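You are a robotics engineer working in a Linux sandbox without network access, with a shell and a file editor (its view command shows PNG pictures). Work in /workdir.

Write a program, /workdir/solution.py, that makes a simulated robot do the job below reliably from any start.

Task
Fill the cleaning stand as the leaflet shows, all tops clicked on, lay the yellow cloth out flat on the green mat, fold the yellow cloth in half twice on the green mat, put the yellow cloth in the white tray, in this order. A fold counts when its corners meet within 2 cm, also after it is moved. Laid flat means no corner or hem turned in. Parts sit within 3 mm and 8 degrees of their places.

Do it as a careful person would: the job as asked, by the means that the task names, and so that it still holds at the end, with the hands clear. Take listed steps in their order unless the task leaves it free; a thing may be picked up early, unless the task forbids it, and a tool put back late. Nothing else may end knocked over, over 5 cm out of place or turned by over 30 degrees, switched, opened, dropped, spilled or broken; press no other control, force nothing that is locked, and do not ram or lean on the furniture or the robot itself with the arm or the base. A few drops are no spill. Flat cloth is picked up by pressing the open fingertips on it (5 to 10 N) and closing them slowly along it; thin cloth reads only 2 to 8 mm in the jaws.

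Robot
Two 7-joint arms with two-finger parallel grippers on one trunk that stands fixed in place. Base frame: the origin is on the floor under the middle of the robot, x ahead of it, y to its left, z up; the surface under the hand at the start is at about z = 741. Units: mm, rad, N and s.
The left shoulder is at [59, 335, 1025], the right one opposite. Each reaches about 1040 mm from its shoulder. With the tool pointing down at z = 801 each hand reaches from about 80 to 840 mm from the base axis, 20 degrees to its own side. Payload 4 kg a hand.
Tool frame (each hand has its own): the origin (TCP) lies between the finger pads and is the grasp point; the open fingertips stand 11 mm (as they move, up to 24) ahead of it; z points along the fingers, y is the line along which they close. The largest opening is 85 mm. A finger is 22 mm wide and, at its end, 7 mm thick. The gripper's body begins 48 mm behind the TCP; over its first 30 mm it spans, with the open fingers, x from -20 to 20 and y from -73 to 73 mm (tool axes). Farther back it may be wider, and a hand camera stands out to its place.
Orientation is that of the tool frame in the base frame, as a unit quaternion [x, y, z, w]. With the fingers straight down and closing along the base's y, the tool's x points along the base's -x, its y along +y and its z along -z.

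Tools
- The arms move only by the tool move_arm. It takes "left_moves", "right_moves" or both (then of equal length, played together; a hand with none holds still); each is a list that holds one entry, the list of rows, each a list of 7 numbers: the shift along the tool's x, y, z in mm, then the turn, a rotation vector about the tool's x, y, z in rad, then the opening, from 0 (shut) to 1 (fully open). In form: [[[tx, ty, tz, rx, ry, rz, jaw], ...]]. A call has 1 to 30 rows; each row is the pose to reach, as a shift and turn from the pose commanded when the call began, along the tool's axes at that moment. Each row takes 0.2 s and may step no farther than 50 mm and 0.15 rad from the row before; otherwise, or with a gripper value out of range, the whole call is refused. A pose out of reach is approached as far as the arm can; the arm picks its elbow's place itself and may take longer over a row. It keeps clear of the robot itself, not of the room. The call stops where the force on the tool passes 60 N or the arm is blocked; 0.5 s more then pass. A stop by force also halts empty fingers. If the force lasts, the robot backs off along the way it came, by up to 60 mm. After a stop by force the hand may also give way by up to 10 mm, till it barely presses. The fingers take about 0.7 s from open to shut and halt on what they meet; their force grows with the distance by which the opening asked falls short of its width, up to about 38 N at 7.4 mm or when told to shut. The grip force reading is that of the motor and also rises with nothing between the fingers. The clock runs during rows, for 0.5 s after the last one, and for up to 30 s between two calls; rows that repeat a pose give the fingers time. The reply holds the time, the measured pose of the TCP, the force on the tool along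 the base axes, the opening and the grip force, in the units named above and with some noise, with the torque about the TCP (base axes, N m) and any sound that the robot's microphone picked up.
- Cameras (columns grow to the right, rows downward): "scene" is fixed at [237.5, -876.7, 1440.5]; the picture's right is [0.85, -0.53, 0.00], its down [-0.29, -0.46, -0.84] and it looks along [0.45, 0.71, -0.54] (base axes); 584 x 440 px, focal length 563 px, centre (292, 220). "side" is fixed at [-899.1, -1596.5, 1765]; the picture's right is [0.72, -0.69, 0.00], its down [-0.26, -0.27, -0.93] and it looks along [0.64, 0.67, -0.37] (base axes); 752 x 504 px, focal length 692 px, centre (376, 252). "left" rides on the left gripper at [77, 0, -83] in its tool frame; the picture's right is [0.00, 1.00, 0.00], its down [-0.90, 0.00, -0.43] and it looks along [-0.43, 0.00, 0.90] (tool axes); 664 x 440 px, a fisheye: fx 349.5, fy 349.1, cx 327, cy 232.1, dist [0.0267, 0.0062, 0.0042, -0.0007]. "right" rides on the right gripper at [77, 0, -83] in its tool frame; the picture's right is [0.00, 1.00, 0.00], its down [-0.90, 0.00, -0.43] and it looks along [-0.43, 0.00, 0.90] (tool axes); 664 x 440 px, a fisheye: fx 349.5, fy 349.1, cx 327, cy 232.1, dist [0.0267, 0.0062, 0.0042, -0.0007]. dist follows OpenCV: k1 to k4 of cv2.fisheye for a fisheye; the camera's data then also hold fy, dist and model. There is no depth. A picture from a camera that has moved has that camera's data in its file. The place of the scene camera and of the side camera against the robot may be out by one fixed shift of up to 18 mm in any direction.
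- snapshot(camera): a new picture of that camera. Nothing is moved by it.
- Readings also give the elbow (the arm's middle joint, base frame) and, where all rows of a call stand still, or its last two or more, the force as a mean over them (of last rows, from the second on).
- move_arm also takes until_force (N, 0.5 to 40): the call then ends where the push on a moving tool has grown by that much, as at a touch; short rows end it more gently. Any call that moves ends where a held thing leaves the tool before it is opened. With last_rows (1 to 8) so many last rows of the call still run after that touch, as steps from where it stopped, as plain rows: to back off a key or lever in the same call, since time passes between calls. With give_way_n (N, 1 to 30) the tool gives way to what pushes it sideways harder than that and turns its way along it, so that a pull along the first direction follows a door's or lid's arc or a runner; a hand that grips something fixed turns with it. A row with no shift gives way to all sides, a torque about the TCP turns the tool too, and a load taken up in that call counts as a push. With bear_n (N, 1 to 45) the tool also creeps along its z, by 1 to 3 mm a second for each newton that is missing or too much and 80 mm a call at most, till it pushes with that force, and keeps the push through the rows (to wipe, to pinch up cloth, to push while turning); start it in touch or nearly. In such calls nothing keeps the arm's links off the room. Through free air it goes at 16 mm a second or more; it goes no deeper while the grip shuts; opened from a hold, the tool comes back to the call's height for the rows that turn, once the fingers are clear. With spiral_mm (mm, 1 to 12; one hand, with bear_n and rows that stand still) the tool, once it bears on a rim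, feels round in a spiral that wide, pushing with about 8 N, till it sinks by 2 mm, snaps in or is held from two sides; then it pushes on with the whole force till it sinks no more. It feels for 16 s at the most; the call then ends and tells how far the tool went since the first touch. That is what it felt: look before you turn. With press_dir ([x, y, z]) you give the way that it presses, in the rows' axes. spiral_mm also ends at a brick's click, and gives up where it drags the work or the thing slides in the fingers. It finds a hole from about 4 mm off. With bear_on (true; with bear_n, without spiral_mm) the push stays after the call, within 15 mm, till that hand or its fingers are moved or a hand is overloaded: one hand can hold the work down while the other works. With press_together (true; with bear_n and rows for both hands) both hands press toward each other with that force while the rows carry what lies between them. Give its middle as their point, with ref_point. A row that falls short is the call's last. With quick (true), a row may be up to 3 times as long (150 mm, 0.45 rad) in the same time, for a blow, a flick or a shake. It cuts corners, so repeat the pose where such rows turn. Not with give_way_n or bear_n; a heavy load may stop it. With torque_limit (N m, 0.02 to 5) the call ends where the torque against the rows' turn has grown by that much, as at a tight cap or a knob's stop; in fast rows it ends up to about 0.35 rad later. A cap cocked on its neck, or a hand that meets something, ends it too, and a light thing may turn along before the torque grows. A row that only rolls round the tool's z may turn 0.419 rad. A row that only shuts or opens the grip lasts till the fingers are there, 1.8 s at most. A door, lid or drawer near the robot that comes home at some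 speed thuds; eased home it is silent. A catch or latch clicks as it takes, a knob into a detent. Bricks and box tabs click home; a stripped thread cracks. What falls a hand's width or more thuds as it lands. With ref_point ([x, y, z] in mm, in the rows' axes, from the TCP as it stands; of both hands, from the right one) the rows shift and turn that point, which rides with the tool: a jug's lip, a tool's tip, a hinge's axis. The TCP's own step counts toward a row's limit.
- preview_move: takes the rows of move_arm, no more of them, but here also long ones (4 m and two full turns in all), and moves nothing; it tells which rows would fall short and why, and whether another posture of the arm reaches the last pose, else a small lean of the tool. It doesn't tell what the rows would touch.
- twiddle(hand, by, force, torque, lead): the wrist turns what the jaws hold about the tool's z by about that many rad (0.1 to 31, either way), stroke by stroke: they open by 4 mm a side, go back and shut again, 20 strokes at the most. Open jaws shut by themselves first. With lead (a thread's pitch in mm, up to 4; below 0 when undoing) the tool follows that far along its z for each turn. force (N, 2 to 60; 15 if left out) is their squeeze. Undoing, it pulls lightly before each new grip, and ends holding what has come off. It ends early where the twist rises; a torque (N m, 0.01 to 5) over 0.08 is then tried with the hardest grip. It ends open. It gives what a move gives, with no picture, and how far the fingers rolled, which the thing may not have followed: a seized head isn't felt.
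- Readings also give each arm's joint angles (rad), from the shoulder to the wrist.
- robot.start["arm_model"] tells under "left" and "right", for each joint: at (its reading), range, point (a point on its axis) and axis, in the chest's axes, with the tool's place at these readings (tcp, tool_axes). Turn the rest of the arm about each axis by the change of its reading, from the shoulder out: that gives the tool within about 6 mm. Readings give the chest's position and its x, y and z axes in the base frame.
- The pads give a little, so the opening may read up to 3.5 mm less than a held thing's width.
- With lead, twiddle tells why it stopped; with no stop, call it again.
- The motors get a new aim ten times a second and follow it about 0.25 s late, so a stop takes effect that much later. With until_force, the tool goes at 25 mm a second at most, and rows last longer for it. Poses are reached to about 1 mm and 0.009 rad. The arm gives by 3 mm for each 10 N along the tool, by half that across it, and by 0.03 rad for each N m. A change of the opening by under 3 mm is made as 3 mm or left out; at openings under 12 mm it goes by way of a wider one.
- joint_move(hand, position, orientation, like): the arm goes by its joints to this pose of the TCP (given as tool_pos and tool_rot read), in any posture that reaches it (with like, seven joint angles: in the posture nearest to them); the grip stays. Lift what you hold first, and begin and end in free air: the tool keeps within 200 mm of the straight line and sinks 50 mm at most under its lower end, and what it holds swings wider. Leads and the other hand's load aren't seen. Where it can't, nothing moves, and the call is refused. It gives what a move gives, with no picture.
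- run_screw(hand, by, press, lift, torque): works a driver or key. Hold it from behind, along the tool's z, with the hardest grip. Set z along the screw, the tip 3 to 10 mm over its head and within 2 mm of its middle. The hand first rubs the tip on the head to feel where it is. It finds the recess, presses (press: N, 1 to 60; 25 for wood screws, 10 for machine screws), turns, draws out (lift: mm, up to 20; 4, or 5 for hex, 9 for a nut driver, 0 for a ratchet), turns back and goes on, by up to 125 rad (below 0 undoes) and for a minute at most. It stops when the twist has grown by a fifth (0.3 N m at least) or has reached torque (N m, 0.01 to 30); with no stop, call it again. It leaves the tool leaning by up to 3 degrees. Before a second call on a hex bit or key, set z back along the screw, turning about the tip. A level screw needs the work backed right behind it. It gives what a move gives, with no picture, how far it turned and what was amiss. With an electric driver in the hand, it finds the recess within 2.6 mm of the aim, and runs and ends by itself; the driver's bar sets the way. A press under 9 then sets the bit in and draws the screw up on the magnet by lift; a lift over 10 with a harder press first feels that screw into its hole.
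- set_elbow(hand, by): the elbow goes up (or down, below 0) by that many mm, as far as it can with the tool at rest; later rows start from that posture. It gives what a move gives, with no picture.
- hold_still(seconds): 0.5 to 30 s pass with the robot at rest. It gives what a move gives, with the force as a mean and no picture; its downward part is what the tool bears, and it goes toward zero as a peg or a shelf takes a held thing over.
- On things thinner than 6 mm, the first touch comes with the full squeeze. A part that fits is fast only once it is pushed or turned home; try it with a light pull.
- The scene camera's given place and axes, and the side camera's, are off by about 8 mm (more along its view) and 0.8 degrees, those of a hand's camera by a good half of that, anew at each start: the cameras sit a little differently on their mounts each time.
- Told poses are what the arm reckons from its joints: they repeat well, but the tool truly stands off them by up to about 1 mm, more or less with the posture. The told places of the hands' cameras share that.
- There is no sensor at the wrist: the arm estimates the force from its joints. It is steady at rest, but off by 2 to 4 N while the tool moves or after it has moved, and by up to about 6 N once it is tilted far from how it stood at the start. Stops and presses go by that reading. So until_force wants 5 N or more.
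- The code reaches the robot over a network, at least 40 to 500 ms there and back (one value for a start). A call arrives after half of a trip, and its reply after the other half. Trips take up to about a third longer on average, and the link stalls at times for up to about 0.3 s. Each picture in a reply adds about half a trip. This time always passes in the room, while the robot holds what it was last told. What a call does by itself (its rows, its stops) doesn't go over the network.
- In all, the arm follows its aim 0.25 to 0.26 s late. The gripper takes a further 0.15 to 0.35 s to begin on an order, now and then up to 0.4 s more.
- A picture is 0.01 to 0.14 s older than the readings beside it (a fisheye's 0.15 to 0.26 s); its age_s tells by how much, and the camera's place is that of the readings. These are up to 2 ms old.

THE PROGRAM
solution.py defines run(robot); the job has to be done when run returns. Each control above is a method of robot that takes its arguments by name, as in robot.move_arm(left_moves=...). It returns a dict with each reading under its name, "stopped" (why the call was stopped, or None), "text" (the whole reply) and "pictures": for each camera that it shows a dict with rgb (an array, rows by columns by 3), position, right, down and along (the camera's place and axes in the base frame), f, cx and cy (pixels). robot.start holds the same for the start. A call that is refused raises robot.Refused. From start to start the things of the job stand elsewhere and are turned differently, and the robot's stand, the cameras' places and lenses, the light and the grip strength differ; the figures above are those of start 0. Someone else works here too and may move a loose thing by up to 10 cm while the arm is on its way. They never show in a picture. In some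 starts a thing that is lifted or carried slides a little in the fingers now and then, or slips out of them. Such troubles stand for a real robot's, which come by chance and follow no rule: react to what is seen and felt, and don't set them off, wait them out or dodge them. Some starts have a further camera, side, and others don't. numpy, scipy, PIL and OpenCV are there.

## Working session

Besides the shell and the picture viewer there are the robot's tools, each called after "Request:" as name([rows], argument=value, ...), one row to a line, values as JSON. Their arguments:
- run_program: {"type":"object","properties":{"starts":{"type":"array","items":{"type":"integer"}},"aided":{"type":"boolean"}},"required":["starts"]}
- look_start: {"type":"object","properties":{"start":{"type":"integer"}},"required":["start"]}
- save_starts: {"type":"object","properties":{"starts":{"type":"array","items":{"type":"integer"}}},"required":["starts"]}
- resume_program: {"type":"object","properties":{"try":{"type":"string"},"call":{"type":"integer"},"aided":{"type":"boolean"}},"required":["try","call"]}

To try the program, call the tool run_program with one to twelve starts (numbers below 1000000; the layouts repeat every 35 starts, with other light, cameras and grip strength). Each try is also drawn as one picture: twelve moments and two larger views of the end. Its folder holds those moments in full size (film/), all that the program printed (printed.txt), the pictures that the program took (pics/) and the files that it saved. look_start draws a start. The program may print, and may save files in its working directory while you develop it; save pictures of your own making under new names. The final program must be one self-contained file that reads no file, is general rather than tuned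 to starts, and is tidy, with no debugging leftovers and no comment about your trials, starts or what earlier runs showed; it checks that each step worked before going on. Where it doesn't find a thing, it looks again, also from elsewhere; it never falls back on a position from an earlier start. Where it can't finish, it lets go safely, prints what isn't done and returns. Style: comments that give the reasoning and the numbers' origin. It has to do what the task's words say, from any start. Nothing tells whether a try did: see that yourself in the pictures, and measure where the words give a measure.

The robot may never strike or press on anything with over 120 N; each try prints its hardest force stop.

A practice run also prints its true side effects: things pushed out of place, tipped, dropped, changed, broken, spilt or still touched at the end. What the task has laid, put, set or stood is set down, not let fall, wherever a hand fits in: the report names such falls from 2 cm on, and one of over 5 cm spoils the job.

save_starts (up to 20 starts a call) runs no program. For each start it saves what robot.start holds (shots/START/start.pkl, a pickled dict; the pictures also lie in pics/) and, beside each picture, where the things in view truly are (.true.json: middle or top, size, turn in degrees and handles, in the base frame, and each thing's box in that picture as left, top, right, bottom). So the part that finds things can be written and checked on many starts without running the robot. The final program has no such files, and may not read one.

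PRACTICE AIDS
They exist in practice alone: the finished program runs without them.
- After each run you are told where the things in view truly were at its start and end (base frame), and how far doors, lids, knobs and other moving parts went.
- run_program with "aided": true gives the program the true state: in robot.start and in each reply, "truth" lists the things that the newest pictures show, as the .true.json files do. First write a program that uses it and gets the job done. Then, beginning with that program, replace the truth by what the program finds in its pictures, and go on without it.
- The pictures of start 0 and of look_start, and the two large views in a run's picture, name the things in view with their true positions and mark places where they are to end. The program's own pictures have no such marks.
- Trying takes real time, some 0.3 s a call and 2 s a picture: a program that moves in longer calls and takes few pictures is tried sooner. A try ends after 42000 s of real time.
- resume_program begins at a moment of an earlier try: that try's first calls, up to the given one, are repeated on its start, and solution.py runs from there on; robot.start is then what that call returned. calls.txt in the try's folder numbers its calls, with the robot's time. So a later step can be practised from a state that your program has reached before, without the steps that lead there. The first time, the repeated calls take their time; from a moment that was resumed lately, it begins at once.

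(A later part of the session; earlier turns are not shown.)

Request:
run_program(starts=[2,19,21,27,29,12,8,13,10,1,17,25], aided=true)

```text
start 2: the program ran to its end; ended at 2691 s after 1049 calls; force stops 0; side effects: none; picture: runs/053_start2/film.png
truly, at the start (base frame, mm): screen spray bottle middle [498.0, 389.0, 792.0], turned -56.0 degrees; dust blower bulb middle [583.0, 349.0, 789.0], turned -86.0 degrees; glue remover bottle middle [502.0, 451.0, 782.0], turned -27.0 degrees; swab tube middle [458.0, 500.0, 785.0], turned -160.0 degrees; lens brush middle [522.0, 280.0, 783.0], turned -80.0 degrees; spray cap middle [598.0, 441.0, 761.0], turned -77.0 degrees; blower nozzle middle [514.0, 523.0, 756.0], turned -177.0 degrees; dropper cap middle [473.0, 311.0, 757.0], turned 106.0 degrees; swab cap middle [575.0, 289.0, 757.0], turned 1.0 degrees; yellow cloth middle [616.0, -276.0, 767.0], its own corners [[705.0, -249.0, 749.0], [658.0, -325.0, 749.0], [533.0, -290.0, 749.0], [615.0, -180.0, 749.0]], 29% lying open; green mat top [650.0, 62.0, 750.0], turned -85.0 degrees; tray top [901.0, -247.0, 752.0], turned -55.0 degrees; cleaning stand middle [692.0, 397.0, 763.0], turned -85.0 degrees
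truly, at the end (base frame, mm): screen spray bottle middle [498.0, 389.0, 792.0], turned -56.0 degrees; dust blower bulb middle [583.0, 349.0, 789.0], turned -86.0 degrees; glue remover bottle middle [502.0, 451.0, 782.0], turned -27.0 degrees; swab tube middle [458.0, 500.0, 785.0], turned -160.0 degrees; lens brush middle [522.0, 280.0, 783.0], turned -80.0 degrees; spray cap middle [598.0, 441.0, 761.0], turned -77.0 degrees; blower nozzle middle [514.0, 523.0, 756.0], turned -177.0 degrees; dropper cap middle [473.0, 311.0, 757.0], turned 106.0 degrees; swab cap middle [575.0, 289.0, 757.0], turned 1.0 degrees; yellow cloth middle [587.0, -36.0, 773.0], its own corners [[613.0, -91.0, 751.0], [512.0, -33.0, 751.0], [609.0, -86.0, 800.0], [585.0, -93.0, 751.0]], 16% lying open; green mat top [650.0, 62.0, 750.0], turned -85.0 degrees; tray top [901.0, -247.0, 752.0], turned -55.0 degrees; teal mailer left front ear middle [546.0, -644.0, 750.0], turned to -0.0 degrees (shut 90.0, open 0.0); teal mailer left inner wall middle [638.0, -553.0, 750.0], turned to 0.0 degrees (shut 90.0, open 0.0); teal mailer left wall top middle [641.0, -590.0, 750.0], turned to 0.0 degrees (shut 90.0, open 0.0); teal mailer left outer wall middle [644.0, -628.0, 750.0], turned to 0.0 degrees (shut 90.0, open 0.0)
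truly, parts that move: teal mailer left front ear turns from 90 (shut) to 0 (open) degrees: -0 at the start, -0 to -0 on the way, -0 at the end; teal mailer left inner wall turns from 90 (shut) to 0 (open) degrees: 0 at the start, 0 to 0 on the way, 0 at the end; teal mailer left wall top turns from 90 (shut) to 0 (open) degrees: 0 at the start, 0 to 0 on the way, 0 at the end; teal mailer left outer wall turns from 90 (shut) to 0 (open) degrees: 0 at the start, 0 to 0 on the way, 0 at the end; teal mailer left back ear turns from 90 (shut) to 0 (open) degrees: 0 at the start, 0 to 0 on the way, 0 at the end
real 7847 s; Not done the cloth stays tangled

start 19: the program ran to its end; ended at 992 s after 418 calls; force stops 0; side effects: none; picture: runs/053_start19/film.png
truly, at the start (base frame, mm): screen spray bottle middle [534.0, 416.0, 785.0], turned -32.0 degrees; dust blower bulb middle [532.0, 343.0, 781.0], turned -67.0 degrees; glue remover bottle middle [477.0, 477.0, 775.0], turned 1.0 degrees; swab tube middle [465.0, 337.0, 778.0], turned 81.0 degrees; lens brush middle [485.0, 215.0, 775.0], turned -93.0 degrees; spray cap middle [614.0, 258.0, 754.0], turned -59.0 degrees; blower nozzle middle [602.0, 450.0, 749.0], turned 36.0 degrees; dropper cap middle [711.0, 79.0, 751.0], turned 73.0 degrees; swab cap middle [427.0, 232.0, 750.0], turned -10.0 degrees; yellow cloth middle [509.0, -369.0, 759.0], its own corners [[585.0, -380.0, 742.0], [532.0, -438.0, 743.0], [439.0, -348.0, 742.0], [545.0, -270.0, 742.0]], 23% lying open; green mat top [602.0, -22.0, 743.0], turned -95.0 degrees; tray top [827.0, -375.0, 745.0], turned -62.0 degrees; cleaning stand middle [700.0, 301.0, 756.0], turned -95.0 degrees
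truly, at the end (base frame, mm): screen spray bottle middle [534.0, 416.0, 785.0], turned -32.0 degrees; dust blower bulb middle [532.0, 343.0, 781.0], turned -67.0 degrees; glue remover bottle middle [477.0, 477.0, 775.0], turned 1.0 degrees; swab tube middle [465.0, 337.0, 778.0], turned 81.0 degrees; lens brush middle [485.0, 215.0, 775.0], turned -93.0 degrees; spray cap middle [614.0, 258.0, 754.0], turned -59.0 degrees; dropper cap middle [711.0, 79.0, 751.0], turned 73.0 degrees; swab cap middle [427.0, 232.0, 750.0], turned -10.0 degrees; yellow cloth middle [522.0, -84.0, 746.0], its own corners [[429.0, -249.0, 742.0], [351.0, 30.0, 737.0], [589.0, -19.0, 745.0], [710.0, -164.0, 744.0]], 80% lying open; green mat top [602.0, -22.0, 743.0], turned -95.0 degrees; tray top [827.0, -375.0, 745.0], turned -62.0 degrees; teal mailer left inner wall middle [486.0, -626.0, 742.0], turned to 0.0 degrees (shut 90.0, open 0.0); teal mailer left wall top middle [483.0, -663.0, 742.0], turned to 0.0 degrees (shut 90.0, open 0.0); teal mailer left front ear middle [380.0, -700.0, 742.0], turned to -0.0 degrees (shut 90.0, open 0.0); teal mailer left outer wall middle [480.0, -701.0, 742.0], turned to 0.0 degrees (shut 90.0, open 0.0); teal mailer left back ear middle [579.0, -717.0, 742.0], turned to 0.0 degrees (shut 90.0, open 0.0)
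truly, parts that move: teal mailer left inner wall turns from 90 (shut) to 0 (open) degrees: 0 at the start, 0 to 0 on the way, 0 at the end; teal mailer left wall top turns from 90 (shut) to 0 (open) degrees: 0 at the start, 0 to 0 on the way, 0 at the end; teal mailer left front ear turns from 90 (shut) to 0 (open) degrees: -0 at the start, -0 to -0 on the way, -0 at the end; teal mailer left outer wall turns from 90 (shut) to 0 (open) degrees: 0 at the start, 0 to 0 on the way, 0 at the end; teal mailer left back ear turns from 90 (shut) to 0 (open) degrees: 0 at the start, 0 to 0 on the way, 0 at the end
real 2546 s; Not done a hand stays 99 mm short of its aim

start 21: the program ran to its end; ended at 2229 s after 963 calls; force stops 0; side effects: none; picture: runs/053_start21/film.png
truly, at the start (base frame, mm): screen spray bottle middle [461.0, 386.0, 780.0], turned 101.0 degrees; dust blower bulb middle [523.0, 490.0, 776.0], turned 164.0 degrees; glue remover bottle middle [591.0, 421.0, 770.0], turned 45.0 degrees; swab tube middle [518.0, 307.0, 773.0], turned 104.0 degrees; lens brush middle [576.0, 303.0, 770.0], turned -112.0 degrees; spray cap middle [649.0, 426.0, 749.0], turned -5.0 degrees; blower nozzle middle [498.0, 236.0, 744.0], turned 173.0 degrees; dropper cap middle [665.0, 497.0, 744.0], turned 150.0 degrees; swab cap middle [645.0, 314.0, 745.0], turned -93.0 degrees; yellow cloth middle [652.0, -413.0, 755.0], its own corners [[720.0, -364.0, 736.0], [729.0, -444.0, 736.0], [590.0, -456.0, 736.0], [637.0, -325.0, 755.0]], 23% lying open; green mat top [687.0, 9.0, 738.0], turned -86.0 degrees; tray top [897.0, -335.0, 740.0], turned -100.0 degrees; cleaning stand middle [734.0, 343.0, 751.0], turned -86.0 degrees
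truly, at the end (base frame, mm): screen spray bottle middle [461.0, 386.0, 780.0], turned 101.0 degrees; dust blower bulb middle [523.0, 490.0, 776.0], turned 164.0 degrees; glue remover bottle middle [591.0, 421.0, 770.0], turned 45.0 degrees; swab tube middle [518.0, 307.0, 773.0], turned 104.0 degrees; lens brush middle [576.0, 303.0, 770.0], turned -112.0 degrees; spray cap middle [649.0, 426.0, 749.0], turned -5.0 degrees; blower nozzle middle [498.0, 236.0, 744.0], turned 173.0 degrees; dropper cap middle [665.0, 497.0, 744.0], turned 150.0 degrees; swab cap middle [645.0, 314.0, 745.0], turned -93.0 degrees; yellow cloth middle [733.0, 16.0, 748.0], its own corners [[691.0, 216.0, 738.0], [745.0, 11.0, 752.0], [711.0, -182.0, 761.0], [722.0, -2.0, 765.0]], 27% lying open; green mat top [687.0, 9.0, 738.0], turned -86.0 degrees; tray top [897.0, -335.0, 740.0], turned -100.0 degrees; teal mailer left front ear middle [571.0, -696.0, 737.0], turned to -0.0 degrees (shut 90.0, open 0.0); teal mailer left inner wall middle [665.0, -606.0, 737.0], turned to 0.0 degrees (shut 90.0, open 0.0); teal mailer left wall top middle [668.0, -643.0, 737.0], turned to 0.0 degrees (shut 90.0, open 0.0)
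truly, parts that move: teal mailer left front ear turns from 90 (shut) to 0 (open) degrees: -0 at the start, -0 to -0 on the way, -0 at the end; teal mailer left inner wall turns from 90 (shut) to 0 (open) degrees: 0 at the start, 0 to 0 on the way, 0 at the end; teal mailer left wall top turns from 90 (shut) to 0 (open) degrees: 0 at the start, 0 to 0 on the way, 0 at the end; teal mailer left back ear turns from 90 (shut) to 0 (open) degrees: 0 at the start, 0 to 0 on the way, 0 at the end; teal mailer left outer wall turns from 90 (shut) to 0 (open) degrees: 0 at the start, 0 to 0 on the way, 0 at the end
real 6929 s; Not done the cloth stays tangled

start 27: the program ran to its end; ended at 1039 s after 431 calls; force stops 0; side effects: none; picture: runs/053_start27/film.png
truly, at the start (base frame, mm): screen spray bottle middle [545.0, 510.0, 774.0], turned 120.0 degrees; dust blower bulb middle [614.0, 278.0, 771.0], turned 90.0 degrees; glue remover bottle middle [459.0, 281.0, 764.0], turned 53.0 degrees; swab tube middle [430.0, 418.0, 767.0], turned 6.0 degrees; lens brush middle [581.0, 343.0, 765.0], turned -90.0 degrees; spray cap middle [527.0, 310.0, 743.0], turned 107.0 degrees; blower nozzle middle [530.0, 367.0, 738.0], turned 91.0 degrees; dropper cap middle [481.0, 418.0, 739.0], turned 18.0 degrees; swab cap middle [552.0, 250.0, 739.0], turned 144.0 degrees; yellow cloth middle [538.0, -331.0, 748.0], its own corners [[619.0, -307.0, 731.0], [587.0, -388.0, 732.0], [445.0, -349.0, 731.0], [489.0, -244.0, 731.0]], 26% lying open; green mat top [643.0, -2.0, 732.0], turned -89.0 degrees; tray top [773.0, -364.0, 734.0], turned -101.0 degrees; cleaning stand middle [711.0, 329.0, 745.0], turned -89.0 degrees; white tray middle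 [773.0, -364.0, 743.0], turned -101.0 degrees
truly, at the end (base frame, mm): screen spray bottle middle [545.0, 510.0, 774.0], turned 120.0 degrees; dust blower bulb middle [614.0, 278.0, 771.0], turned 90.0 degrees; glue remover bottle middle [459.0, 281.0, 764.0], turned 53.0 degrees; swab tube middle [430.0, 418.0, 767.0], turned 6.0 degrees; lens brush middle [581.0, 343.0, 765.0], turned -90.0 degrees; spray cap middle [527.0, 310.0, 743.0], turned 107.0 degrees; blower nozzle middle [530.0, 367.0, 738.0], turned 91.0 degrees; dropper cap middle [481.0, 418.0, 739.0], turned 18.0 degrees; swab cap middle [552.0, 250.0, 739.0], turned 144.0 degrees; yellow cloth middle [570.0, -56.0, 737.0], its own corners [[388.0, -26.0, 731.0], [661.0, -25.0, 738.0], [761.0, -139.0, 733.0], [468.0, -172.0, 734.0]], 58% lying open; green mat top [643.0, -2.0, 732.0], turned -89.0 degrees; tray top [773.0, -364.0, 734.0], turned -101.0 degrees; teal mailer left inner wall middle [585.0, -614.0, 732.0], turned to 0.0 degrees (shut 90.0, open 0.0); teal mailer left front ear middle [486.0, -698.0, 732.0], turned to -0.0 degrees (shut 90.0, open 0.0); teal mailer left wall top middle [585.0, -651.0, 732.0], turned to 0.0 degrees (shut 90.0, open 0.0); teal mailer left outer wall middle [586.0, -689.0, 732.0], turned to 0.0 degrees (shut 90.0, open 0.0)
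truly, parts that move: teal mailer left inner wall turns from 90 (shut) to 0 (open) degrees: 0 at the start, 0 to 0 on the way, 0 at the end; teal mailer left front ear turns from 90 (shut) to 0 (open) degrees: -0 at the start, -0 to -0 on the way, -0 at the end; teal mailer left wall top turns from 90 (shut) to 0 (open) degrees: 0 at the start, 0 to 0 on the way, 0 at the end; teal mailer left outer wall turns from 90 (shut) to 0 (open) degrees: 0 at the start, 0 to 0 on the way, 0 at the end; teal mailer left back ear turns from 90 (shut) to 0 (open) degrees: 0 at the start, 0 to 0 on the way, 0 at the end
real 2249 s; Not done the cloth takes too many tries

start 29: the program ran to its end; ended at 1002 s after 436 calls; force stops 0; side effects: none; picture: runs/053_start29/film.png
truly, at the start (base frame, mm): screen spray bottle middle [560.0, 422.0, 787.0], turned -122.0 degrees; dust blower bulb middle [367.0, 205.0, 784.0], turned 138.0 degrees; glue remover bottle middle [454.0, 434.0, 777.0], turned 0.0 degrees; swab tube middle [522.0, 200.0, 780.0], turned -94.0 degrees; lens brush middle [425.0, 263.0, 778.0], turned -134.0 degrees; spray cap middle [603.0, 248.0, 756.0], turned 43.0 degrees; blower nozzle middle [588.0, 331.0, 751.0], turned 163.0 degrees; dropper cap middle [470.0, 222.0, 752.0], turned 84.0 degrees; swab cap middle [470.0, 387.0, 752.0], turned -40.0 degrees; yellow cloth middle [444.0, -417.0, 760.0], its own corners [[529.0, -385.0, 744.0], [506.0, -467.0, 745.0], [374.0, -437.0, 744.0], [349.0, -326.0, 744.0]], 31% lying open; green mat top [570.0, -34.0, 745.0], turned -96.0 degrees; tray top [756.0, -412.0, 747.0], turned -107.0 degrees; cleaning stand middle [675.0, 287.0, 758.0], turned -96.0 degrees; white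 tray middle [756.0, -412.0, 756.0], turned -107.0 degrees
truly, at the end (base frame, mm): screen spray bottle middle [560.0, 422.0, 787.0], turned -122.0 degrees; dust blower bulb middle [367.0, 205.0, 784.0], turned 138.0 degrees; glue remover bottle middle [454.0, 434.0, 777.0], turned 0.0 degrees; swab tube middle [522.0, 200.0, 780.0], turned -94.0 degrees; lens brush middle [425.0, 263.0, 778.0], turned -134.0 degrees; spray cap middle [603.0, 248.0, 756.0], turned 43.0 degrees; dropper cap middle [470.0, 222.0, 752.0], turned 84.0 degrees; yellow cloth middle [492.0, -91.0, 755.0], its own corners [[380.0, -216.0, 746.0], [335.0, -47.0, 744.0], [590.0, -32.0, 758.0], [671.0, -182.0, 747.0]], 61% lying open; green mat top [570.0, -34.0, 745.0], turned -96.0 degrees; tray top [756.0, -412.0, 747.0], turned -107.0 degrees; teal mailer left inner wall middle [440.0, -635.0, 745.0], turned to 0.0 degrees (shut 90.0, open 0.0); teal mailer left wall top middle [436.0, -672.0, 745.0], turned to 0.0 degrees (shut 90.0, open 0.0); teal mailer left outer wall middle [432.0, -710.0, 745.0], turned to 0.0 degrees (shut 90.0, open 0.0); teal mailer left front ear middle [332.0, -707.0, 745.0], turned to -0.0 degrees (shut 90.0, open 0.0); teal mailer left back ear middle [530.0, -729.0, 745.0], turned to 0.0 degrees (shut 90.0, open 0.0)
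truly, parts that move: teal mailer left inner wall turns from 90 (shut) to 0 (open) degrees: 0 at the start, 0 to 0 on the way, 0 at the end; teal mailer left wall top turns from 90 (shut) to 0 (open) degrees: 0 at the start, 0 to 0 on the way, 0 at the end; teal mailer left outer wall turns from 90 (shut) to 0 (open) degrees: 0 at the start, 0 to 0 on the way, 0 at the end; teal mailer left front ear turns from 90 (shut) to 0 (open) degrees: -0 at the start, -0 to -0 on the way, -0 at the end; teal mailer left back ear turns from 90 (shut) to 0 (open) degrees: 0 at the start, 0 to 0 on the way, 0 at the end
real 2371 s; Not done the cloth takes too many tries

start 12: the program ran to its end; ended at 1083 s after 433 calls; force stops 0; side effects: none; picture: runs/053_start12/film.png
truly, at the start (base frame, mm): screen spray bottle middle [586.0, 414.0, 777.0], turned 96.0 degrees; dust blower bulb middle [614.0, 477.0, 773.0], turned 0.0 degrees; glue remover bottle middle [599.0, 313.0, 766.0], turned 58.0 degrees; swab tube middle [519.0, 390.0, 769.0], turned -94.0 degrees; lens brush middle [454.0, 269.0, 767.0], turned -102.0 degrees; spray cap middle [607.0, 230.0, 745.0], turned -116.0 degrees; blower nozzle middle [515.0, 310.0, 740.0], turned -163.0 degrees; dropper cap middle [484.0, 228.0, 741.0], turned -71.0 degrees; swab cap middle [473.0, 374.0, 741.0], turned 146.0 degrees; yellow cloth middle [557.0, -347.0, 749.0], its own corners [[640.0, -328.0, 733.0], [601.0, -403.0, 734.0], [479.0, -362.0, 733.0], [492.0, -232.0, 733.0]], 32% lying open; green mat top [638.0, 7.0, 734.0], turned -91.0 degrees; tray top [838.0, -325.0, 736.0], turned -59.0 degrees; cleaning stand middle [714.0, 335.0, 747.0], turned -91.0 degrees; white tray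 middle [838.0, -325.0, 745.0], turned -59.0 degrees
truly, at the end (base frame, mm): screen spray bottle middle [586.0, 414.0, 777.0], turned 96.0 degrees; dust blower bulb middle [614.0, 477.0, 773.0], turned 0.0 degrees; glue remover bottle middle [599.0, 313.0, 766.0], turned 58.0 degrees; swab tube middle [519.0, 390.0, 769.0], turned -94.0 degrees; lens brush middle [454.0, 269.0, 767.0], turned -102.0 degrees; spray cap middle [607.0, 230.0, 745.0], turned -116.0 degrees; blower nozzle middle [515.0, 310.0, 740.0], turned -163.0 degrees; dropper cap middle [484.0, 228.0, 741.0], turned -71.0 degrees; swab cap middle [473.0, 374.0, 741.0], turned 146.0 degrees; yellow cloth middle [580.0, -17.0, 736.0], its own corners [[460.0, -180.0, 741.0], [410.0, 102.0, 736.0], [651.0, 110.0, 735.0], [753.0, -138.0, 735.0]], 97% lying open; green mat top [638.0, 7.0, 734.0], turned -91.0 degrees; tray top [838.0, -325.0, 736.0], turned -59.0 degrees; teal mailer left inner wall middle [562.0, -604.0, 734.0], turned to 0.0 degrees (shut 90.0, open 0.0); teal mailer left front ear middle [461.0, -685.0, 734.0], turned to -0.0 degrees (shut 90.0, open 0.0); teal mailer left wall top middle [562.0, -641.0, 734.0], turned to 0.0 degrees (shut 90.0, open 0.0); teal mailer left outer wall middle [561.0, -679.0, 734.0], turned to 0.0 degrees (shut 90.0, open 0.0)
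truly, parts that move: teal mailer left inner wall turns from 90 (shut) to 0 (open) degrees: 0 at the start, 0 to 0 on the way, 0 at the end; teal mailer left front ear turns from 90 (shut) to 0 (open) degrees: -0 at the start, -0 to -0 on the way, -0 at the end; teal mailer left wall top turns from 90 (shut) to 0 (open) degrees: 0 at the start, 0 to 0 on the way, 0 at the end; teal mailer left outer wall turns from 90 (shut) to 0 (open) degrees: 0 at the start, 0 to 0 on the way, 0 at the end; teal mailer left back ear turns from 90 (shut) to 0 (open) degrees: 0 at the start, 0 to 0 on the way, 0 at the end
real 2420 s; Not done the cloth takes too many tries

start 8: the program ran to its end; ended at 2313 s after 886 calls; force stops 0; side effects: none; picture: runs/053_start8/film.png
truly, at the start (base frame, mm): screen spray bottle middle [467.0, 432.0, 784.0], turned -62.0 degrees; dust blower bulb middle [555.0, 476.0, 781.0], turned -126.0 degrees; glue remover bottle middle [453.0, 381.0, 774.0], turned -95.0 degrees; swab tube middle [534.0, 419.0, 777.0], turned 174.0 degrees; lens brush middle [518.0, 337.0, 775.0], turned -111.0 degrees; spray cap middle [632.0, 564.0, 753.0], turned 165.0 degrees; blower nozzle middle [403.0, 457.0, 748.0], turned 156.0 degrees; dropper cap middle [428.0, 506.0, 749.0], turned -87.0 degrees; swab cap middle [401.0, 329.0, 749.0], turned 140.0 degrees; yellow cloth middle [404.0, -278.0, 758.0], its own corners [[491.0, -264.0, 749.0], [449.0, -336.0, 741.0], [324.0, -280.0, 741.0], [343.0, -167.0, 741.0]], 31% lying open; green mat top [584.0, 97.0, 742.0], turned -96.0 degrees; tray top [845.0, -238.0, 744.0], turned -84.0 degrees; cleaning stand middle [690.0, 417.0, 755.0], turned -96.0 degrees
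truly, at the end (base frame, mm): screen spray bottle middle [467.0, 432.0, 784.0], turned -62.0 degrees; dust blower bulb middle [555.0, 476.0, 781.0], turned -126.0 degrees; glue remover bottle middle [453.0, 381.0, 774.0], turned -95.0 degrees; swab tube middle [534.0, 419.0, 777.0], turned 174.0 degrees; lens brush middle [518.0, 337.0, 775.0], turned -111.0 degrees; spray cap middle [632.0, 564.0, 753.0], turned 165.0 degrees; blower nozzle middle [403.0, 457.0, 748.0], turned 156.0 degrees; dropper cap middle [428.0, 506.0, 749.0], turned -87.0 degrees; swab cap middle [401.0, 329.0, 749.0], turned 140.0 degrees; yellow cloth middle [456.0, 84.0, 743.0], its own corners [[608.0, 135.0, 743.0], [324.0, 161.0, 722.0], [321.0, 167.0, 724.0], [609.0, 137.0, 748.0]], 48% lying open; green mat top [584.0, 97.0, 742.0], turned -96.0 degrees; tray top [845.0, -238.0, 744.0], turned -84.0 degrees; teal mailer left inner wall middle [452.0, -504.0, 742.0], turned to 0.0 degrees (shut 90.0, open 0.0); teal mailer left wall top middle [448.0, -541.0, 742.0], turned to 0.0 degrees (shut 90.0, open 0.0); teal mailer left outer wall middle [443.0, -578.0, 742.0], turned to 0.0 degrees (shut 90.0, open 0.0); teal mailer left front ear middle [343.0, -575.0, 742.0], turned to -0.0 degrees (shut 90.0, open 0.0)
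truly, parts that move: teal mailer left inner wall turns from 90 (shut) to 0 (open) degrees: 0 at the start, 0 to 0 on the way, 0 at the end; teal mailer left wall top turns from 90 (shut) to 0 (open) degrees: 0 at the start, 0 to 0 on the way, 0 at the end; teal mailer left outer wall turns from 90 (shut) to 0 (open) degrees: 0 at the start, 0 to 0 on the way, 0 at the end; teal mailer left front ear turns from 90 (shut) to 0 (open) degrees: -0 at the start, -0 to -0 on the way, -0 at the end; teal mailer front wall turns from 90 (shut) to 0 (open) degrees: 0 at the start, 0 to 0 on the way, 0 at the end; teal mailer left lid wing turns from 90 (shut) to 0 (open) degrees: 0 at the start, 0 to 0 on the way, 0 at the end; teal mailer left back ear turns from 90 (shut) to 0 (open) degrees: 0 at the start, 0 to 0 on the way, 0 at the end
real 6199 s; Not done the cloth takes too many tries

start 13: the program ran to its end; ended at 562 s after 245 calls; force stops 0; side effects: none; picture: runs/053_start13/film.png
truly, at the start (base frame, mm): screen spray bottle middle [474.0, 407.0, 787.0], turned 150.0 degrees; dust blower bulb middle [590.0, 211.0, 784.0], turned 110.0 degrees; glue remover bottle middle [396.0, 182.0, 777.0], turned 99.0 degrees; swab tube middle [601.0, 341.0, 780.0], turned 43.0 degrees; lens brush middle [487.0, 179.0, 778.0], turned -73.0 degrees; spray cap middle [550.0, 368.0, 756.0], turned -66.0 degrees; blower nozzle middle [580.0, 292.0, 751.0], turned 172.0 degrees; dropper cap middle [478.0, 355.0, 752.0], turned 90.0 degrees; swab cap middle [526.0, 249.0, 752.0], turned -167.0 degrees; yellow cloth middle [480.0, -476.0, 762.0], its own corners [[549.0, -405.0, 748.0], [542.0, -496.0, 744.0], [417.0, -535.0, 744.0],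 [434.0, -398.0, 750.0]], 26% lying open; green mat top [608.0, -64.0, 745.0], turned -93.0 degrees; tray top [855.0, -383.0, 747.0], turned -59.0 degrees; cleaning stand middle [692.0, 262.0, 758.0], turned -93.0 degrees
truly, at the end (base frame, mm): screen spray bottle middle [474.0, 407.0, 787.0], turned 150.0 degrees; dust blower bulb middle [590.0, 211.0, 784.0], turned 110.0 degrees; glue remover bottle middle [396.0, 182.0, 777.0], turned 99.0 degrees; swab tube middle [601.0, 341.0, 780.0], turned 43.0 degrees; lens brush middle [487.0, 179.0, 778.0], turned -73.0 degrees; spray cap middle [550.0, 368.0, 756.0], turned -66.0 degrees; blower nozzle middle [580.0, 292.0, 751.0], turned 172.0 degrees; dropper cap middle [478.0, 355.0, 752.0], turned 90.0 degrees; swab cap middle [526.0, 249.0, 752.0], turned -167.0 degrees; yellow cloth middle [547.0, -94.0, 749.0], its own corners [[624.0, 58.0, 749.0], [391.0, 36.0, 750.0], [428.0, -251.0, 747.0], [718.0, -211.0, 750.0]], 91% lying open; green mat top [608.0, -64.0, 745.0], turned -93.0 degrees; tray top [855.0, -383.0, 747.0], turned -59.0 degrees; teal mailer left inner wall middle [517.0, -673.0, 745.0], turned to 0.0 degrees (shut 90.0, open 0.0); teal mailer left wall top middle [515.0, -710.0, 745.0], turned to 0.0 degrees (shut 90.0, open 0.0); teal mailer left front ear middle [413.0, -751.0, 745.0], turned to -0.0 degrees (shut 90.0, open 0.0); teal mailer left outer wall middle [513.0, -748.0, 745.0], turned to 0.0 degrees (shut 90.0, open 0.0)
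truly, parts that move: teal mailer left inner wall turns from 90 (shut) to 0 (open) degrees: 0 at the start, 0 to 0 on the way, 0 at the end; teal mailer left wall top turns from 90 (shut) to 0 (open) degrees: 0 at the start, 0 to 0 on the way, 0 at the end; teal mailer left front ear turns from 90 (shut) to 0 (open) degrees: -0 at the start, -0 to -0 on the way, -0 at the end; teal mailer left outer wall turns from 90 (shut) to 0 (open) degrees: 0 at the start, 0 to 0 on the way, 0 at the end; teal mailer left back ear turns from 90 (shut) to 0 (open) degrees: 0 at the start, 0 to 0 on the way, 0 at the end
real 1142 s; Not done a hand stays 75 mm short of its aim

start 10: the program ran to its end; ended at 402 s after 165 calls; force stops 0; side effects: none; picture: runs/053_start10/film.png
truly, at the start (base frame, mm): screen spray bottle middle [511.0, 361.0, 781.0], turned 135.0 degrees; dust blower bulb middle [583.0, 409.0, 778.0], turned -88.0 degrees; glue remover bottle middle [489.0, 486.0, 771.0], turned 162.0 degrees; swab tube middle [544.0, 481.0, 774.0], turned 134.0 degrees; lens brush middle [514.0, 305.0, 772.0], turned -55.0 degrees; spray cap middle [397.0, 448.0, 750.0], turned -100.0 degrees; blower nozzle middle [437.0, 238.0, 745.0], turned -7.0 degrees; dropper cap middle [592.0, 330.0, 746.0], turned -55.0 degrees; swab cap middle [528.0, 243.0, 746.0], turned 121.0 degrees; yellow cloth middle [512.0, -416.0, 757.0], its own corners [[579.0, -343.0, 738.0], [606.0, -436.0, 738.0], [458.0, -468.0, 738.0], [502.0, -327.0, 738.0]], 25% lying open; green mat top [598.0, -8.0, 739.0], turned -90.0 degrees; tray top [843.0, -336.0, 741.0], turned -80.0 degrees; cleaning stand middle [671.0, 321.0, 752.0], turned -90.0 degrees
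truly, at the end (base frame, mm): screen spray bottle middle [511.0, 361.0, 781.0], turned 135.0 degrees; dust blower bulb middle [583.0, 409.0, 778.0], turned -88.0 degrees; glue remover bottle middle [489.0, 486.0, 771.0], turned 162.0 degrees; swab tube middle [544.0, 481.0, 774.0], turned 134.0 degrees; lens brush middle [514.0, 305.0, 772.0], turned -55.0 degrees; spray cap middle [397.0, 448.0, 750.0], turned -100.0 degrees; blower nozzle middle [437.0, 238.0, 745.0], turned -7.0 degrees; dropper cap middle [592.0, 330.0, 746.0], turned -55.0 degrees; swab cap middle [528.0, 243.0, 746.0], turned 121.0 degrees; yellow cloth middle [537.0, -47.0, 742.0], its own corners [[642.0, -6.0, 745.0], [396.0, 43.0, 738.0], [429.0, -216.0, 740.0], [714.0, -146.0, 747.0]], 86% lying open; green mat top [598.0, -8.0, 739.0], turned -90.0 degrees; tray top [843.0, -336.0, 741.0], turned -80.0 degrees; leaflet middle [926.0, 77.0, 870.0], turned -91.0 degrees; white tray middle [843.0, -336.0, 750.0], turned -80.0 degrees
truly, parts that move: teal mailer left inner wall turns from 90 (shut) to 0 (open) degrees: 0 at the start, 0 to 0 on the way, 0 at the end; teal mailer left wall top turns from 90 (shut) to 0 (open) degrees: 0 at the start, 0 to 0 on the way, 0 at the end; teal mailer left front ear turns from 90 (shut) to 0 (open) degrees: -0 at the start, -0 to -0 on the way, -0 at the end; teal mailer left outer wall turns from 90 (shut) to 0 (open) degrees: 0 at the start, 0 to 0 on the way, 0 at the end; teal mailer left back ear turns from 90 (shut) to 0 (open) degrees: 0 at the start, 0 to 0 on the way, 0 at the end; teal mailer left lid wing turns from 90 (shut) to 0 (open) degrees: 0 at the start, 0 to 0 on the way, 0 at the end
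real 817 s; Not done stopped (left hand): the arm was blocked (arm near the other arm); the commanded pose is now the measured one

start 1: the program ran to its end; ended at 2215 s after 842 calls; force stops 0; side effects: none; picture: runs/053_start1/film.png
truly, at the start (base frame, mm): screen spray bottle middle [509.0, 422.0, 779.0], turned -73.0 degrees; dust blower bulb middle [516.0, 265.0, 776.0], turned -130.0 degrees; glue remover bottle middle [427.0, 496.0, 769.0], turned 167.0 degrees; swab tube middle [544.0, 377.0, 772.0], turned -44.0 degrees; lens brush middle [588.0, 294.0, 770.0], turned -103.0 degrees; spray cap middle [601.0, 369.0, 748.0], turned -54.0 degrees; blower nozzle middle [567.0, 494.0, 743.0], turned -120.0 degrees; dropper cap middle [430.0, 265.0, 744.0], turned -1.0 degrees; swab cap middle [408.0, 319.0, 744.0], turned 169.0 degrees; yellow cloth middle [592.0, -299.0, 753.0], its own corners [[651.0, -238.0, 746.0], [662.0, -316.0, 737.0], [543.0, -359.0, 736.0], [497.0, -226.0, 736.0]], 28% lying open; green mat top [636.0, 48.0, 737.0], turned -83.0 degrees; tray top [946.0, -234.0, 739.0], turned -58.0 degrees; cleaning stand middle [668.0, 384.0, 750.0], turned -83.0 degrees; leaflet middle [935.0, 308.0, 868.0], turned -81.0 degrees
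truly, at the end (base frame, mm): screen spray bottle middle [509.0, 422.0, 779.0], turned -73.0 degrees; dust blower bulb middle [516.0, 265.0, 776.0], turned -130.0 degrees; glue remover bottle middle [427.0, 496.0, 769.0], turned 167.0 degrees; swab tube middle [544.0, 377.0, 772.0], turned -44.0 degrees; lens brush middle [588.0, 294.0, 770.0], turned -103.0 degrees; spray cap middle [601.0, 369.0, 748.0], turned -54.0 degrees; blower nozzle middle [567.0, 494.0, 743.0], turned -120.0 degrees; dropper cap middle [430.0, 265.0, 744.0], turned -1.0 degrees; swab cap middle [408.0, 319.0, 744.0], turned 169.0 degrees; yellow cloth middle [586.0, 18.0, 741.0], its own corners [[484.0, -144.0, 747.0], [416.0, 127.0, 736.0], [611.0, 86.0, 738.0], [769.0, -76.0, 738.0]], 85% lying open; green mat top [636.0, 48.0, 737.0], turned -83.0 degrees; tray top [946.0, -234.0, 739.0], turned -58.0 degrees; teal mailer left front ear middle [554.0, -661.0, 737.0], turned to -0.0 degrees (shut 90.0, open 0.0); teal mailer left inner wall middle [644.0, -567.0, 737.0], turned to 0.0 degrees (shut 90.0, open 0.0); teal mailer left wall top middle [648.0, -604.0, 737.0], turned to 0.0 degrees (shut 90.0, open 0.0); teal mailer left outer wall middle [652.0, -642.0, 737.0], turned to 0.0 degrees (shut 90.0, open 0.0)
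truly, parts that move: teal mailer left front ear turns from 90 (shut) to 0 (open) degrees: -0 at the start, -0 to -0 on the way, -0 at the end; teal mailer left inner wall turns from 90 (shut) to 0 (open) degrees: 0 at the start, 0 to 0 on the way, 0 at the end; teal mailer left wall top turns from 90 (shut) to 0 (open) degrees: 0 at the start, 0 to 0 on the way, 0 at the end; teal mailer left outer wall turns from 90 (shut) to 0 (open) degrees: 0 at the start, 0 to 0 on the way, 0 at the end; teal mailer left back ear turns from 90 (shut) to 0 (open) degrees: 0 at the start, 0 to 0 on the way, 0 at the end
real 6400 s; Not done a hand stays 49 mm short of its aim

start 17: the program ran to its end; ended at 731 s after 255 calls; force stops 0; side effects: none; picture: runs/053_start17/film.png
truly, at the start (base frame, mm): screen spray bottle middle [420.0, 368.0, 783.0], turned -84.0 degrees; dust blower bulb middle [569.0, 360.0, 779.0], turned -26.0 degrees; glue remover bottle middle [392.0, 537.0, 773.0], turned -6.0 degrees; swab tube middle [385.0, 313.0, 776.0], turned -66.0 degrees; lens brush middle [433.0, 312.0, 773.0], turned -75.0 degrees; spray cap middle [349.0, 480.0, 752.0], turned -73.0 degrees; blower nozzle middle [562.0, 419.0, 747.0], turned 25.0 degrees; dropper cap middle [463.0, 384.0, 747.0], turned 107.0 degrees; swab cap middle [529.0, 567.0, 748.0], turned 52.0 degrees; yellow cloth middle [553.0, -315.0, 758.0], its own corners [[619.0, -242.0, 740.0], [644.0, -332.0, 740.0], [503.0, -396.0, 740.0], [469.0, -258.0, 740.0]], 30% lying open; green mat top [609.0, 102.0, 741.0], turned -83.0 degrees; tray top [926.0, -136.0, 743.0], turned -116.0 degrees; cleaning stand middle [640.0, 438.0, 754.0], turned -83.0 degrees
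truly, at the end (base frame, mm): screen spray bottle middle [420.0, 368.0, 783.0], turned -84.0 degrees; dust blower bulb middle [569.0, 360.0, 779.0], turned -26.0 degrees; glue remover bottle middle [392.0, 537.0, 773.0], turned -6.0 degrees; swab tube middle [408.0, 340.0, 749.0], turned -87.0 degrees; lens brush middle [472.0, 297.0, 748.0], turned -117.0 degrees; spray cap middle [349.0, 480.0, 752.0], turned -73.0 degrees; blower nozzle middle [562.0, 419.0, 747.0], turned 25.0 degrees; dropper cap middle [463.0, 384.0, 747.0], turned 107.0 degrees; swab cap middle [529.0, 567.0, 748.0], turned 52.0 degrees; yellow cloth middle [935.0, -137.0, 747.0], its own corners [[924.0, -41.0, 747.0], [921.0, -44.0, 749.0], [913.0, -42.0, 744.0], [912.0, -42.0, 746.0]], 25% lying open; green mat top [609.0, 102.0, 741.0], turned -83.0 degrees; tray top [926.0, -136.0, 743.0], turned -116.0 degrees; white tray middle [926.0, -136.0, 751.0], turned -116.0 degrees
truly, parts that move: teal mailer left front ear turns from 90 (shut) to 0 (open) degrees: -0 at the start, -0 to -0 on the way, -0 at the end; teal mailer left inner wall turns from 90 (shut) to 0 (open) degrees: 0 at the start, 0 to 0 on the way, 0 at the end; teal mailer left wall top turns from 90 (shut) to 0 (open) degrees: 0 at the start, 0 to 0 on the way, 0 at the end; teal mailer left outer wall turns from 90 (shut) to 0 (open) degrees: 0 at the start, 0 to 0 on the way, 0 at the end; teal mailer left back ear turns from 90 (shut) to 0 (open) degrees: 0 at the start, 0 to 0 on the way, 0 at the end; teal mailer left lid wing turns from 90 (shut) to 0 (open) degrees: 0 at the start, 0 to 0 on the way, 0 at the end
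real 1524 s; Done.

start 25: the program ran to its end; ended at 2199 s after 889 calls; force stops 0; side effects: none; picture: runs/053_start25/film.png
truly, at the start (base frame, mm): screen spray bottle middle [577.0, 452.0, 791.0], turned -69.0 degrees; dust blower bulb middle [643.0, 503.0, 787.0], turned 159.0 degrees; glue remover bottle middle [581.0, 504.0, 781.0], turned -66.0 degrees; swab tube middle [596.0, 287.0, 784.0], turned 99.0 degrees; lens brush middle [640.0, 390.0, 781.0], turned -78.0 degrees; spray cap middle [508.0, 492.0, 760.0], turned 171.0 degrees; blower nozzle middle [546.0, 401.0, 755.0], turned -166.0 degrees; dropper cap middle [543.0, 294.0, 755.0], turned 41.0 degrees; swab cap middle [674.0, 428.0, 756.0], turned -74.0 degrees; yellow cloth middle [638.0, -362.0, 766.0], its own corners [[722.0, -338.0, 748.0], [688.0, -415.0, 749.0], [544.0, -385.0, 754.0], [566.0, -260.0, 748.0]], 27% lying open; green mat top [699.0, 51.0, 749.0], turned -86.0 degrees; tray top [1023.0, -204.0, 751.0], turned -110.0 degrees; cleaning stand middle [746.0, 385.0, 762.0], turned -86.0 degrees
truly, at the end (base frame, mm): screen spray bottle middle [577.0, 452.0, 791.0], turned -69.0 degrees; dust blower bulb middle [643.0, 503.0, 787.0], turned 159.0 degrees; glue remover bottle middle [581.0, 504.0, 781.0], turned -66.0 degrees; swab tube middle [596.0, 287.0, 784.0], turned 99.0 degrees; lens brush middle [640.0, 390.0, 781.0], turned -78.0 degrees; spray cap middle [508.0, 492.0, 760.0], turned 171.0 degrees; blower nozzle middle [546.0, 401.0, 755.0], turned -166.0 degrees; dropper cap middle [543.0, 294.0, 755.0], turned 41.0 degrees; swab cap middle [674.0, 428.0, 756.0], turned -74.0 degrees; yellow cloth middle [1050.0, -192.0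, 759.0], its own corners [[1044.0, -100.0, 777.0], [1030.0, -106.0, 767.0], [1039.0, -100.0, 772.0], [1039.0, -100.0, 776.0]], 24% lying open; green mat top [699.0, 51.0, 749.0], turned -86.0 degrees; tray top [1023.0, -204.0, 751.0], turned -110.0 degrees; teal mailer left front ear middle [586.0, -654.0, 748.0], turned to -0.0 degrees (shut 90.0, open 0.0); teal mailer left inner wall middle [679.0, -564.0, 748.0], turned to 0.0 degrees (shut 90.0, open 0.0); teal mailer left wall top middle [682.0, -601.0, 748.0], turned to 0.0 degrees (shut 90.0, open 0.0); teal mailer left outer wall middle [685.0, -639.0, 748.0], turned to 0.0 degrees (shut 90.0, open 0.0)
truly, parts that move: teal mailer left front ear turns from 90 (shut) to 0 (open) degrees: -0 at the start, -0 to -0 on the way, -0 at the end; teal mailer left inner wall turns from 90 (shut) to 0 (open) degrees: 0 at the start, 0 to 0 on the way, 0 at the end; teal mailer left wall top turns from 90 (shut) to 0 (open) degrees: 0 at the start, 0 to 0 on the way, 0 at the end; teal mailer left outer wall turns from 90 (shut) to 0 (open) degrees: 0 at the start, 0 to 0 on the way, 0 at the end; teal mailer left back ear turns from 90 (shut) to 0 (open) degrees: 0 at the start, 0 to 0 on the way, 0 at the end; teal mailer left lid wing turns from 90 (shut) to 0 (open) degrees: 0 at the start, 0 to 0 on the way, 0 at the end
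real 6941 s; Not done the cloth takes too many tries
```

```bash
cd /workdir && python3 dev/cs.py 53 | cut -c1-1300
```

```text
1: | .26#16 r2.3 l1.7 c306 .52#27 P0.0 !(the cloth is not in the fingers) r2.0 c297 l2.0 c309 .36#44 !(the cloth is still a bundle) r1.7 c311 l2.0 c323 .52#60 P2.0 .32#62 P2.3 .35#65 !(the cloth lies doubled) r2.0 c333 l2.0 c319 .54#79 P2.0 .33#81 P2.3 .23#84 !(the cloth lies doubled) r2.0 c339 l2.0 c319 .46#102 P2.0 .28#104 P2.6 .08#109 !(the cloth lies doubled) !(the cloth stays tangled) | .34#110 r5.9 l2.0 c238 r2.0 c320 l2.0 c315 .60#135 P2.0 .36#137 P9.9 .73#140 | .91#141 f1.5 P2.0/9.6 !(eft elbow would come too near the wall) | .21#147 r2.3 l2.0 c301 .41#158 P2.3 .35#160 !(no second corner lies open) r2.0 c316 l2.0 c332 .51#177 P2.0 .36#179 P1.7 .65#182 | .84#183 f1.7 !(a hand stays 49 mm short of its aim) | .84#184 f1.7 !(a hand stays 49 mm short of its aim) | .84#185 f1.7 !(a hand stays 49 mm short of its aim) NOT:done a hand stays 49 mm short of its aim
2: | .28#16 r2.9 l2.0 c284 r2.0 c327 l2.0 c313 .51#42 P2.0 .30#44 !(no second corner lies open) r2.0 c302 l2.0 c321 .51#60 P2.0 .37#62 P2.0 .80#65 | .97#66 f1.7 !(a hand stays 38 mm short of its aim) | .97#67 f1.7 !(a hand stays 39 mm short of its aim) | .97#68 f1.7 !(a hand stays 38 mm short of its aim) | .97#69 f1.7 !(a hand stays 39 mm short of its aim) | .97#70 P2.0 l2.9 c169 r2.3 c223 l2.3 c338 .31#98 !(the cloth is still a bundle) r2.0 c341 l2.3 c317 .29#113 !(the cloth is still a bundle) r2.3 c311 l2.3 c329 .26#129 !(the cloth is still a bundle) r2.3 c314 l2.9 c330 !(the cloth stays tangled) | .18#143 r7.2 l2.3 c226 r2.3 c336 l2.3 c303 .38#166 !(the cloth is still a bundle) r2.9 c335 l2.9 c302 r2.3 c319 l3.2 c316 r2.3 c323 l2.3 c322 .31#206 !(the cloth is still a bundle) !(the cloth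 stays tangled) | .33#207 r0.0 P11.3 l3.2 c251 r2.3 c321 l2.3 c317 .36#229 !(the cloth is still a bundle) r2.9 c313 l3.2 c323 r2.3 c317 l2.9 c319 r2.9 c320 l2.9 c321 !(the cloth stays tangled) NOT:Not done the cloth stays tangled
8: | .31#16 r0.0 P1.9 l1.9 c330 .51#28 P1.7 .38#30 P2.4 .37#33 !(the cloth lies doubled) r1.9 c330 l1.9 c336 .58#51 P0.0 !(the cloth is not in the fingers) r1.9 c339 l1.9 c333 .48#68 P1.9 .39#70 P1.9 .33#73 !(the cloth lies doubled) r1.9 c332 l1.9 c333 .53#89 P1.9 .36#91 P2.9 .05#94 !(the cloth lies doubled) r1.7 c326 l1.9 c317 .50#109 P1.9 .34#111 !(no second corner lies open) !(the cloth stays tangled) | .37#112 .38#113 r0.0 P2.4 l1.9 c342 .44#124 P1.9 .38#126 !(no second corner lies open) r1.9 c310 l1.9 c325 .40#141 P1.9 .39#143 P2.4 .36#146 !(the cloth lies doubled) r1.9 c341 l1.7 c324 .54#160 P1.9 .35#162 !(no second corner lies open) r1.9 c320 l1.9 c328 .49#179 P1.9 .36#181 P1.7 .63#184 | 1.00#185 FLAT P2.4/2.4 | .49#191 oh29/30 R(-4,4,0.96,0) !(a hand stays 34 mm short of its aim) | .48#192 oh29/31 R(-4,4,0.96,0) !(a hand stays 34 mm short of its aim) | .48#193 oh29/31 R(-4,4,0.96,0) !(a hand stays 18 mm short of its aim) | .48#194 oh29/31 R(-5,4,0.96,0) !(a hand stays 33 mm short of its aim) | .48#195 oh29/31 R(-4,4,0.96,0) !(a hand stays 33 mm short of its aim) NOT:Not done the cloth takes too many tries
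10: | .23#16 r2.0 l1.6 c296 .45#25 P2.0 .46#27 P3.6 .60#30 | .86#31 f1.8 !(a hand stays 65 mm short of its aim) NOT:e commanded pose is now the measured one
12: | .31#16 r0.0 P2.4 l2.0 c325 .54#29 P2.0 .37#31 P2.4 .48#34 | .73#35 f1.7 !(a hand stays 38 mm short of its aim) | .73#36 f1.7 !(a hand stays 37 mm short of its aim) | .73#37 f1.7 !(a hand stays 38 mm short of its aim) | .73#38 f1.7 !(a hand stays 39 mm short of its aim) | .73#39 P4.0 l2.0 c249 r2.0 c313 l2.0 c332 .51#62 P2.0 .35#64 P2.4 .78#67 | .95#68 f1.7 !(a hand stays 45 mm short of its aim) | .95#69 f1.7 !(a hand stays 46 mm short of its aim) NOT:Not done the cloth takes too many tries
13: | .25#16 r2.7 l2.1 c291 .44#25 P2.3 .55#27 P2.3 .65#30 | .91#31 f1.8 !(a hand stays 75 mm short of its aim) | .91#32 f1.8 !(a hand stays 75 mm short of its aim) | .91#33 f1.8 !(a hand stays 76 mm short of its aim) | .91#34 f1.8 !(a hand stays 75 mm short of its aim) NOT:done a hand stays 75 mm short of its aim
17: | .29#16 r2.1 l2.1 c299 .48#26 P1.6 .51#28 P2.3 .71#31 | .99#32 FLAT P2.3/2.3 | .47#38 oh30/33 R(-3,4,0.94,0) !(w's line, as far along as the tool got) | .47#39 oh31/32 R(-4,3,0.95,0) F2.3/2.1 | .25#50 R(4,5,0.94,87) E3.6 | .24#55 R(8,-3,0.93,79) in-4 Done.
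19: | .22#16 r2.4 l1.9 c293 .47#25 P1.9 .39#27 P1.9 .35#30 !(the cloth lies doubled) r1.9 c318 l1.9 c311 .57#46 P37.2 !(the cloth is not in the fingers) r1.9 c335 l1.9 c331 .41#65 P1.9 .31#67 P1.9 .43#70 | .78#71 .78#72 .78#73 f1.9 !(a hand stays 99 mm short of its aim) | .78#74 .79#75 .78#76 f1.9 !(a hand stays 101 mm short of its aim) | .78#77 .78#78 .78#79 f1.9 !(a hand stays 99 mm short of its aim) | .78#80 .78#81 .78#82 f1.9 !(a hand stays 99 mm short of its aim) NOT:done a hand stays 99 mm short of its aim
21: | .23#16 r2.8 l2.0 c164 r2.0 c319 l2.0 c322 .40#40 P3.2 .27#42 !(no second corner lies open) r2.0 c325 l2.0 c320 .37#59 !(the cloth is still a bundle) r2.0 c322 l2.0 c312 .44#77 P2.8 .29#79 !(no second corner lies open) r2.0 c313 l2.0 c309 .40#93 P2.4 .41#95 P2.4 .06#100 !(the cloth lies doubled) !(the cloth stays tangled) | .28#101 r8.0 l2.0 c248 r2.4 c324 l2.0 c320 .43#126 P3.2 .24#128 !(no second corner lies open) r2.4 c327 l2.0 c317 .39#144 P3.6 .25#146 !(no second corner lies open) r2.4 c311 l2.0 c321 .38#160 !(the cloth is still a bundle) r2.4 c311 l2.0 c322 .38#174 P2.8 .32#176 !(no second corner lies open) !(the cloth stays tangled) | .39#177 .40#178 r2.0 l2.0 c349 .37#187 !(the cloth is still a bundle) r2.4 c318 l2.0 c328 .32#203 !(the cloth is still a bundle) r2.4 c301 l2.8 c328 r2.0 c322 l2.0 c328 .42#233 P2.0 .36#235 !(no second corner lies open) r2.4 c313 l2.0 c322 .39#249 P3.2 .22#251 !(no second corner lies open) !(the cloth stays tangled) NOT:Not done the cloth stays tangled
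25: | .27#16 r2.3 l2.0 c292 .48#28 P2.0 .30#30 !(no second corner lies open) r2.0 c287 l2.0 c329 .56#48 P2.0 .36#50 P2.9 .06#55 !(the cloth lies doubled) r2.0 c322 l2.0 c332 .49#71 P2.3 .35#73 !(no second corner lies open) r2.0 c327 l2.0 c319 .49#89 P2.0 .35#91 !(no second corner lies open) r2.0 c326 l2.0 c325 .51#106 P2.0 .37#108 P2.3 .38#111 !(the cloth lies doubled) !(the cloth stays tangled) | .41#112 r3.2 l2.0 c277 r35.7 c268 l2.3 c228 r2.3 c261 l3.5 c231 r2.9 c255 l2.9 c250 r2.9 c249 l2.3 c241 !(the cloth stays tangled) | .14#190 r1.7 l2.0 c316 .65#200 P2.0 .39#202 P2.9 .64#205 | .99#206 FLAT P2.9/2.3 | .49#212 oh29/30 R(12,1,0.95,0) F2.3/2.3 | .26#223 R(2,6,0.97,0) E3.2 | .25#228 R(16,11,0.85,4) !( is no place to take hold of the cloth) | .25#229 !( is no place to take hold of the cloth) NOT:Not done the cloth takes too many tries
27: | .25#16 r2.4 l2.1 c303 .46#25 P2.1 .53#27 P2.4 .63#30 | .82#31 f1.7 !(a hand stays 59 mm short of its aim) | .82#32 f1.7 !(a hand stays 60 mm short of its aim) | .82#33 f1.7 !(a hand stays 60 mm short of its aim) | .82#34 f1.7 !(a hand stays 59 mm short of its aim) | .82#35 P2.1 l2.1 c179 r2.4 c345 l1.8 c306 .40#60 P2.4 .31#62 P2.4 .40#65 | .57#66 f1.7 !(a hand stays 51 mm short of its aim) | .57#67 .57#68 f1.7 !(a hand stays 50 mm short of its aim) NOT:Not done the cloth takes too many tries
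29: | .30#16 r0.0 P2.0 l2.0 c331 .45#29 P2.0 .51#31 P2.3 .64#34 | .80#35 f1.7 !(a hand stays 38 mm short of its aim) | .80#36 f1.7 !(a hand stays 39 mm short of its aim) | .80#37 f1.7 !(a hand stays 38 mm short of its aim) | .80#38 f1.7 !(a hand stays 40 mm short of its aim) | .80#39 P2.0 l2.0 c182 r2.0 c322 l2.0 c323 .39#64 P2.3 .40#66 P2.0 .40#69 | .60#70 f1.8 !(a hand stays 59 mm short of its aim) | .60#71 f1.8 !(a hand stays 59 mm short of its aim) NOT:Not done the cloth takes too many tries
```

```bash
cd /workdir/dev; python3 top.py 6 300 53:1,60,62,65,79,81,84 53:8,28,30,33,68,70,73 53:25,48,50,55,106,108,111 53:2,60,62,65 53:12,62,64,67
```

```text
(no output)
```

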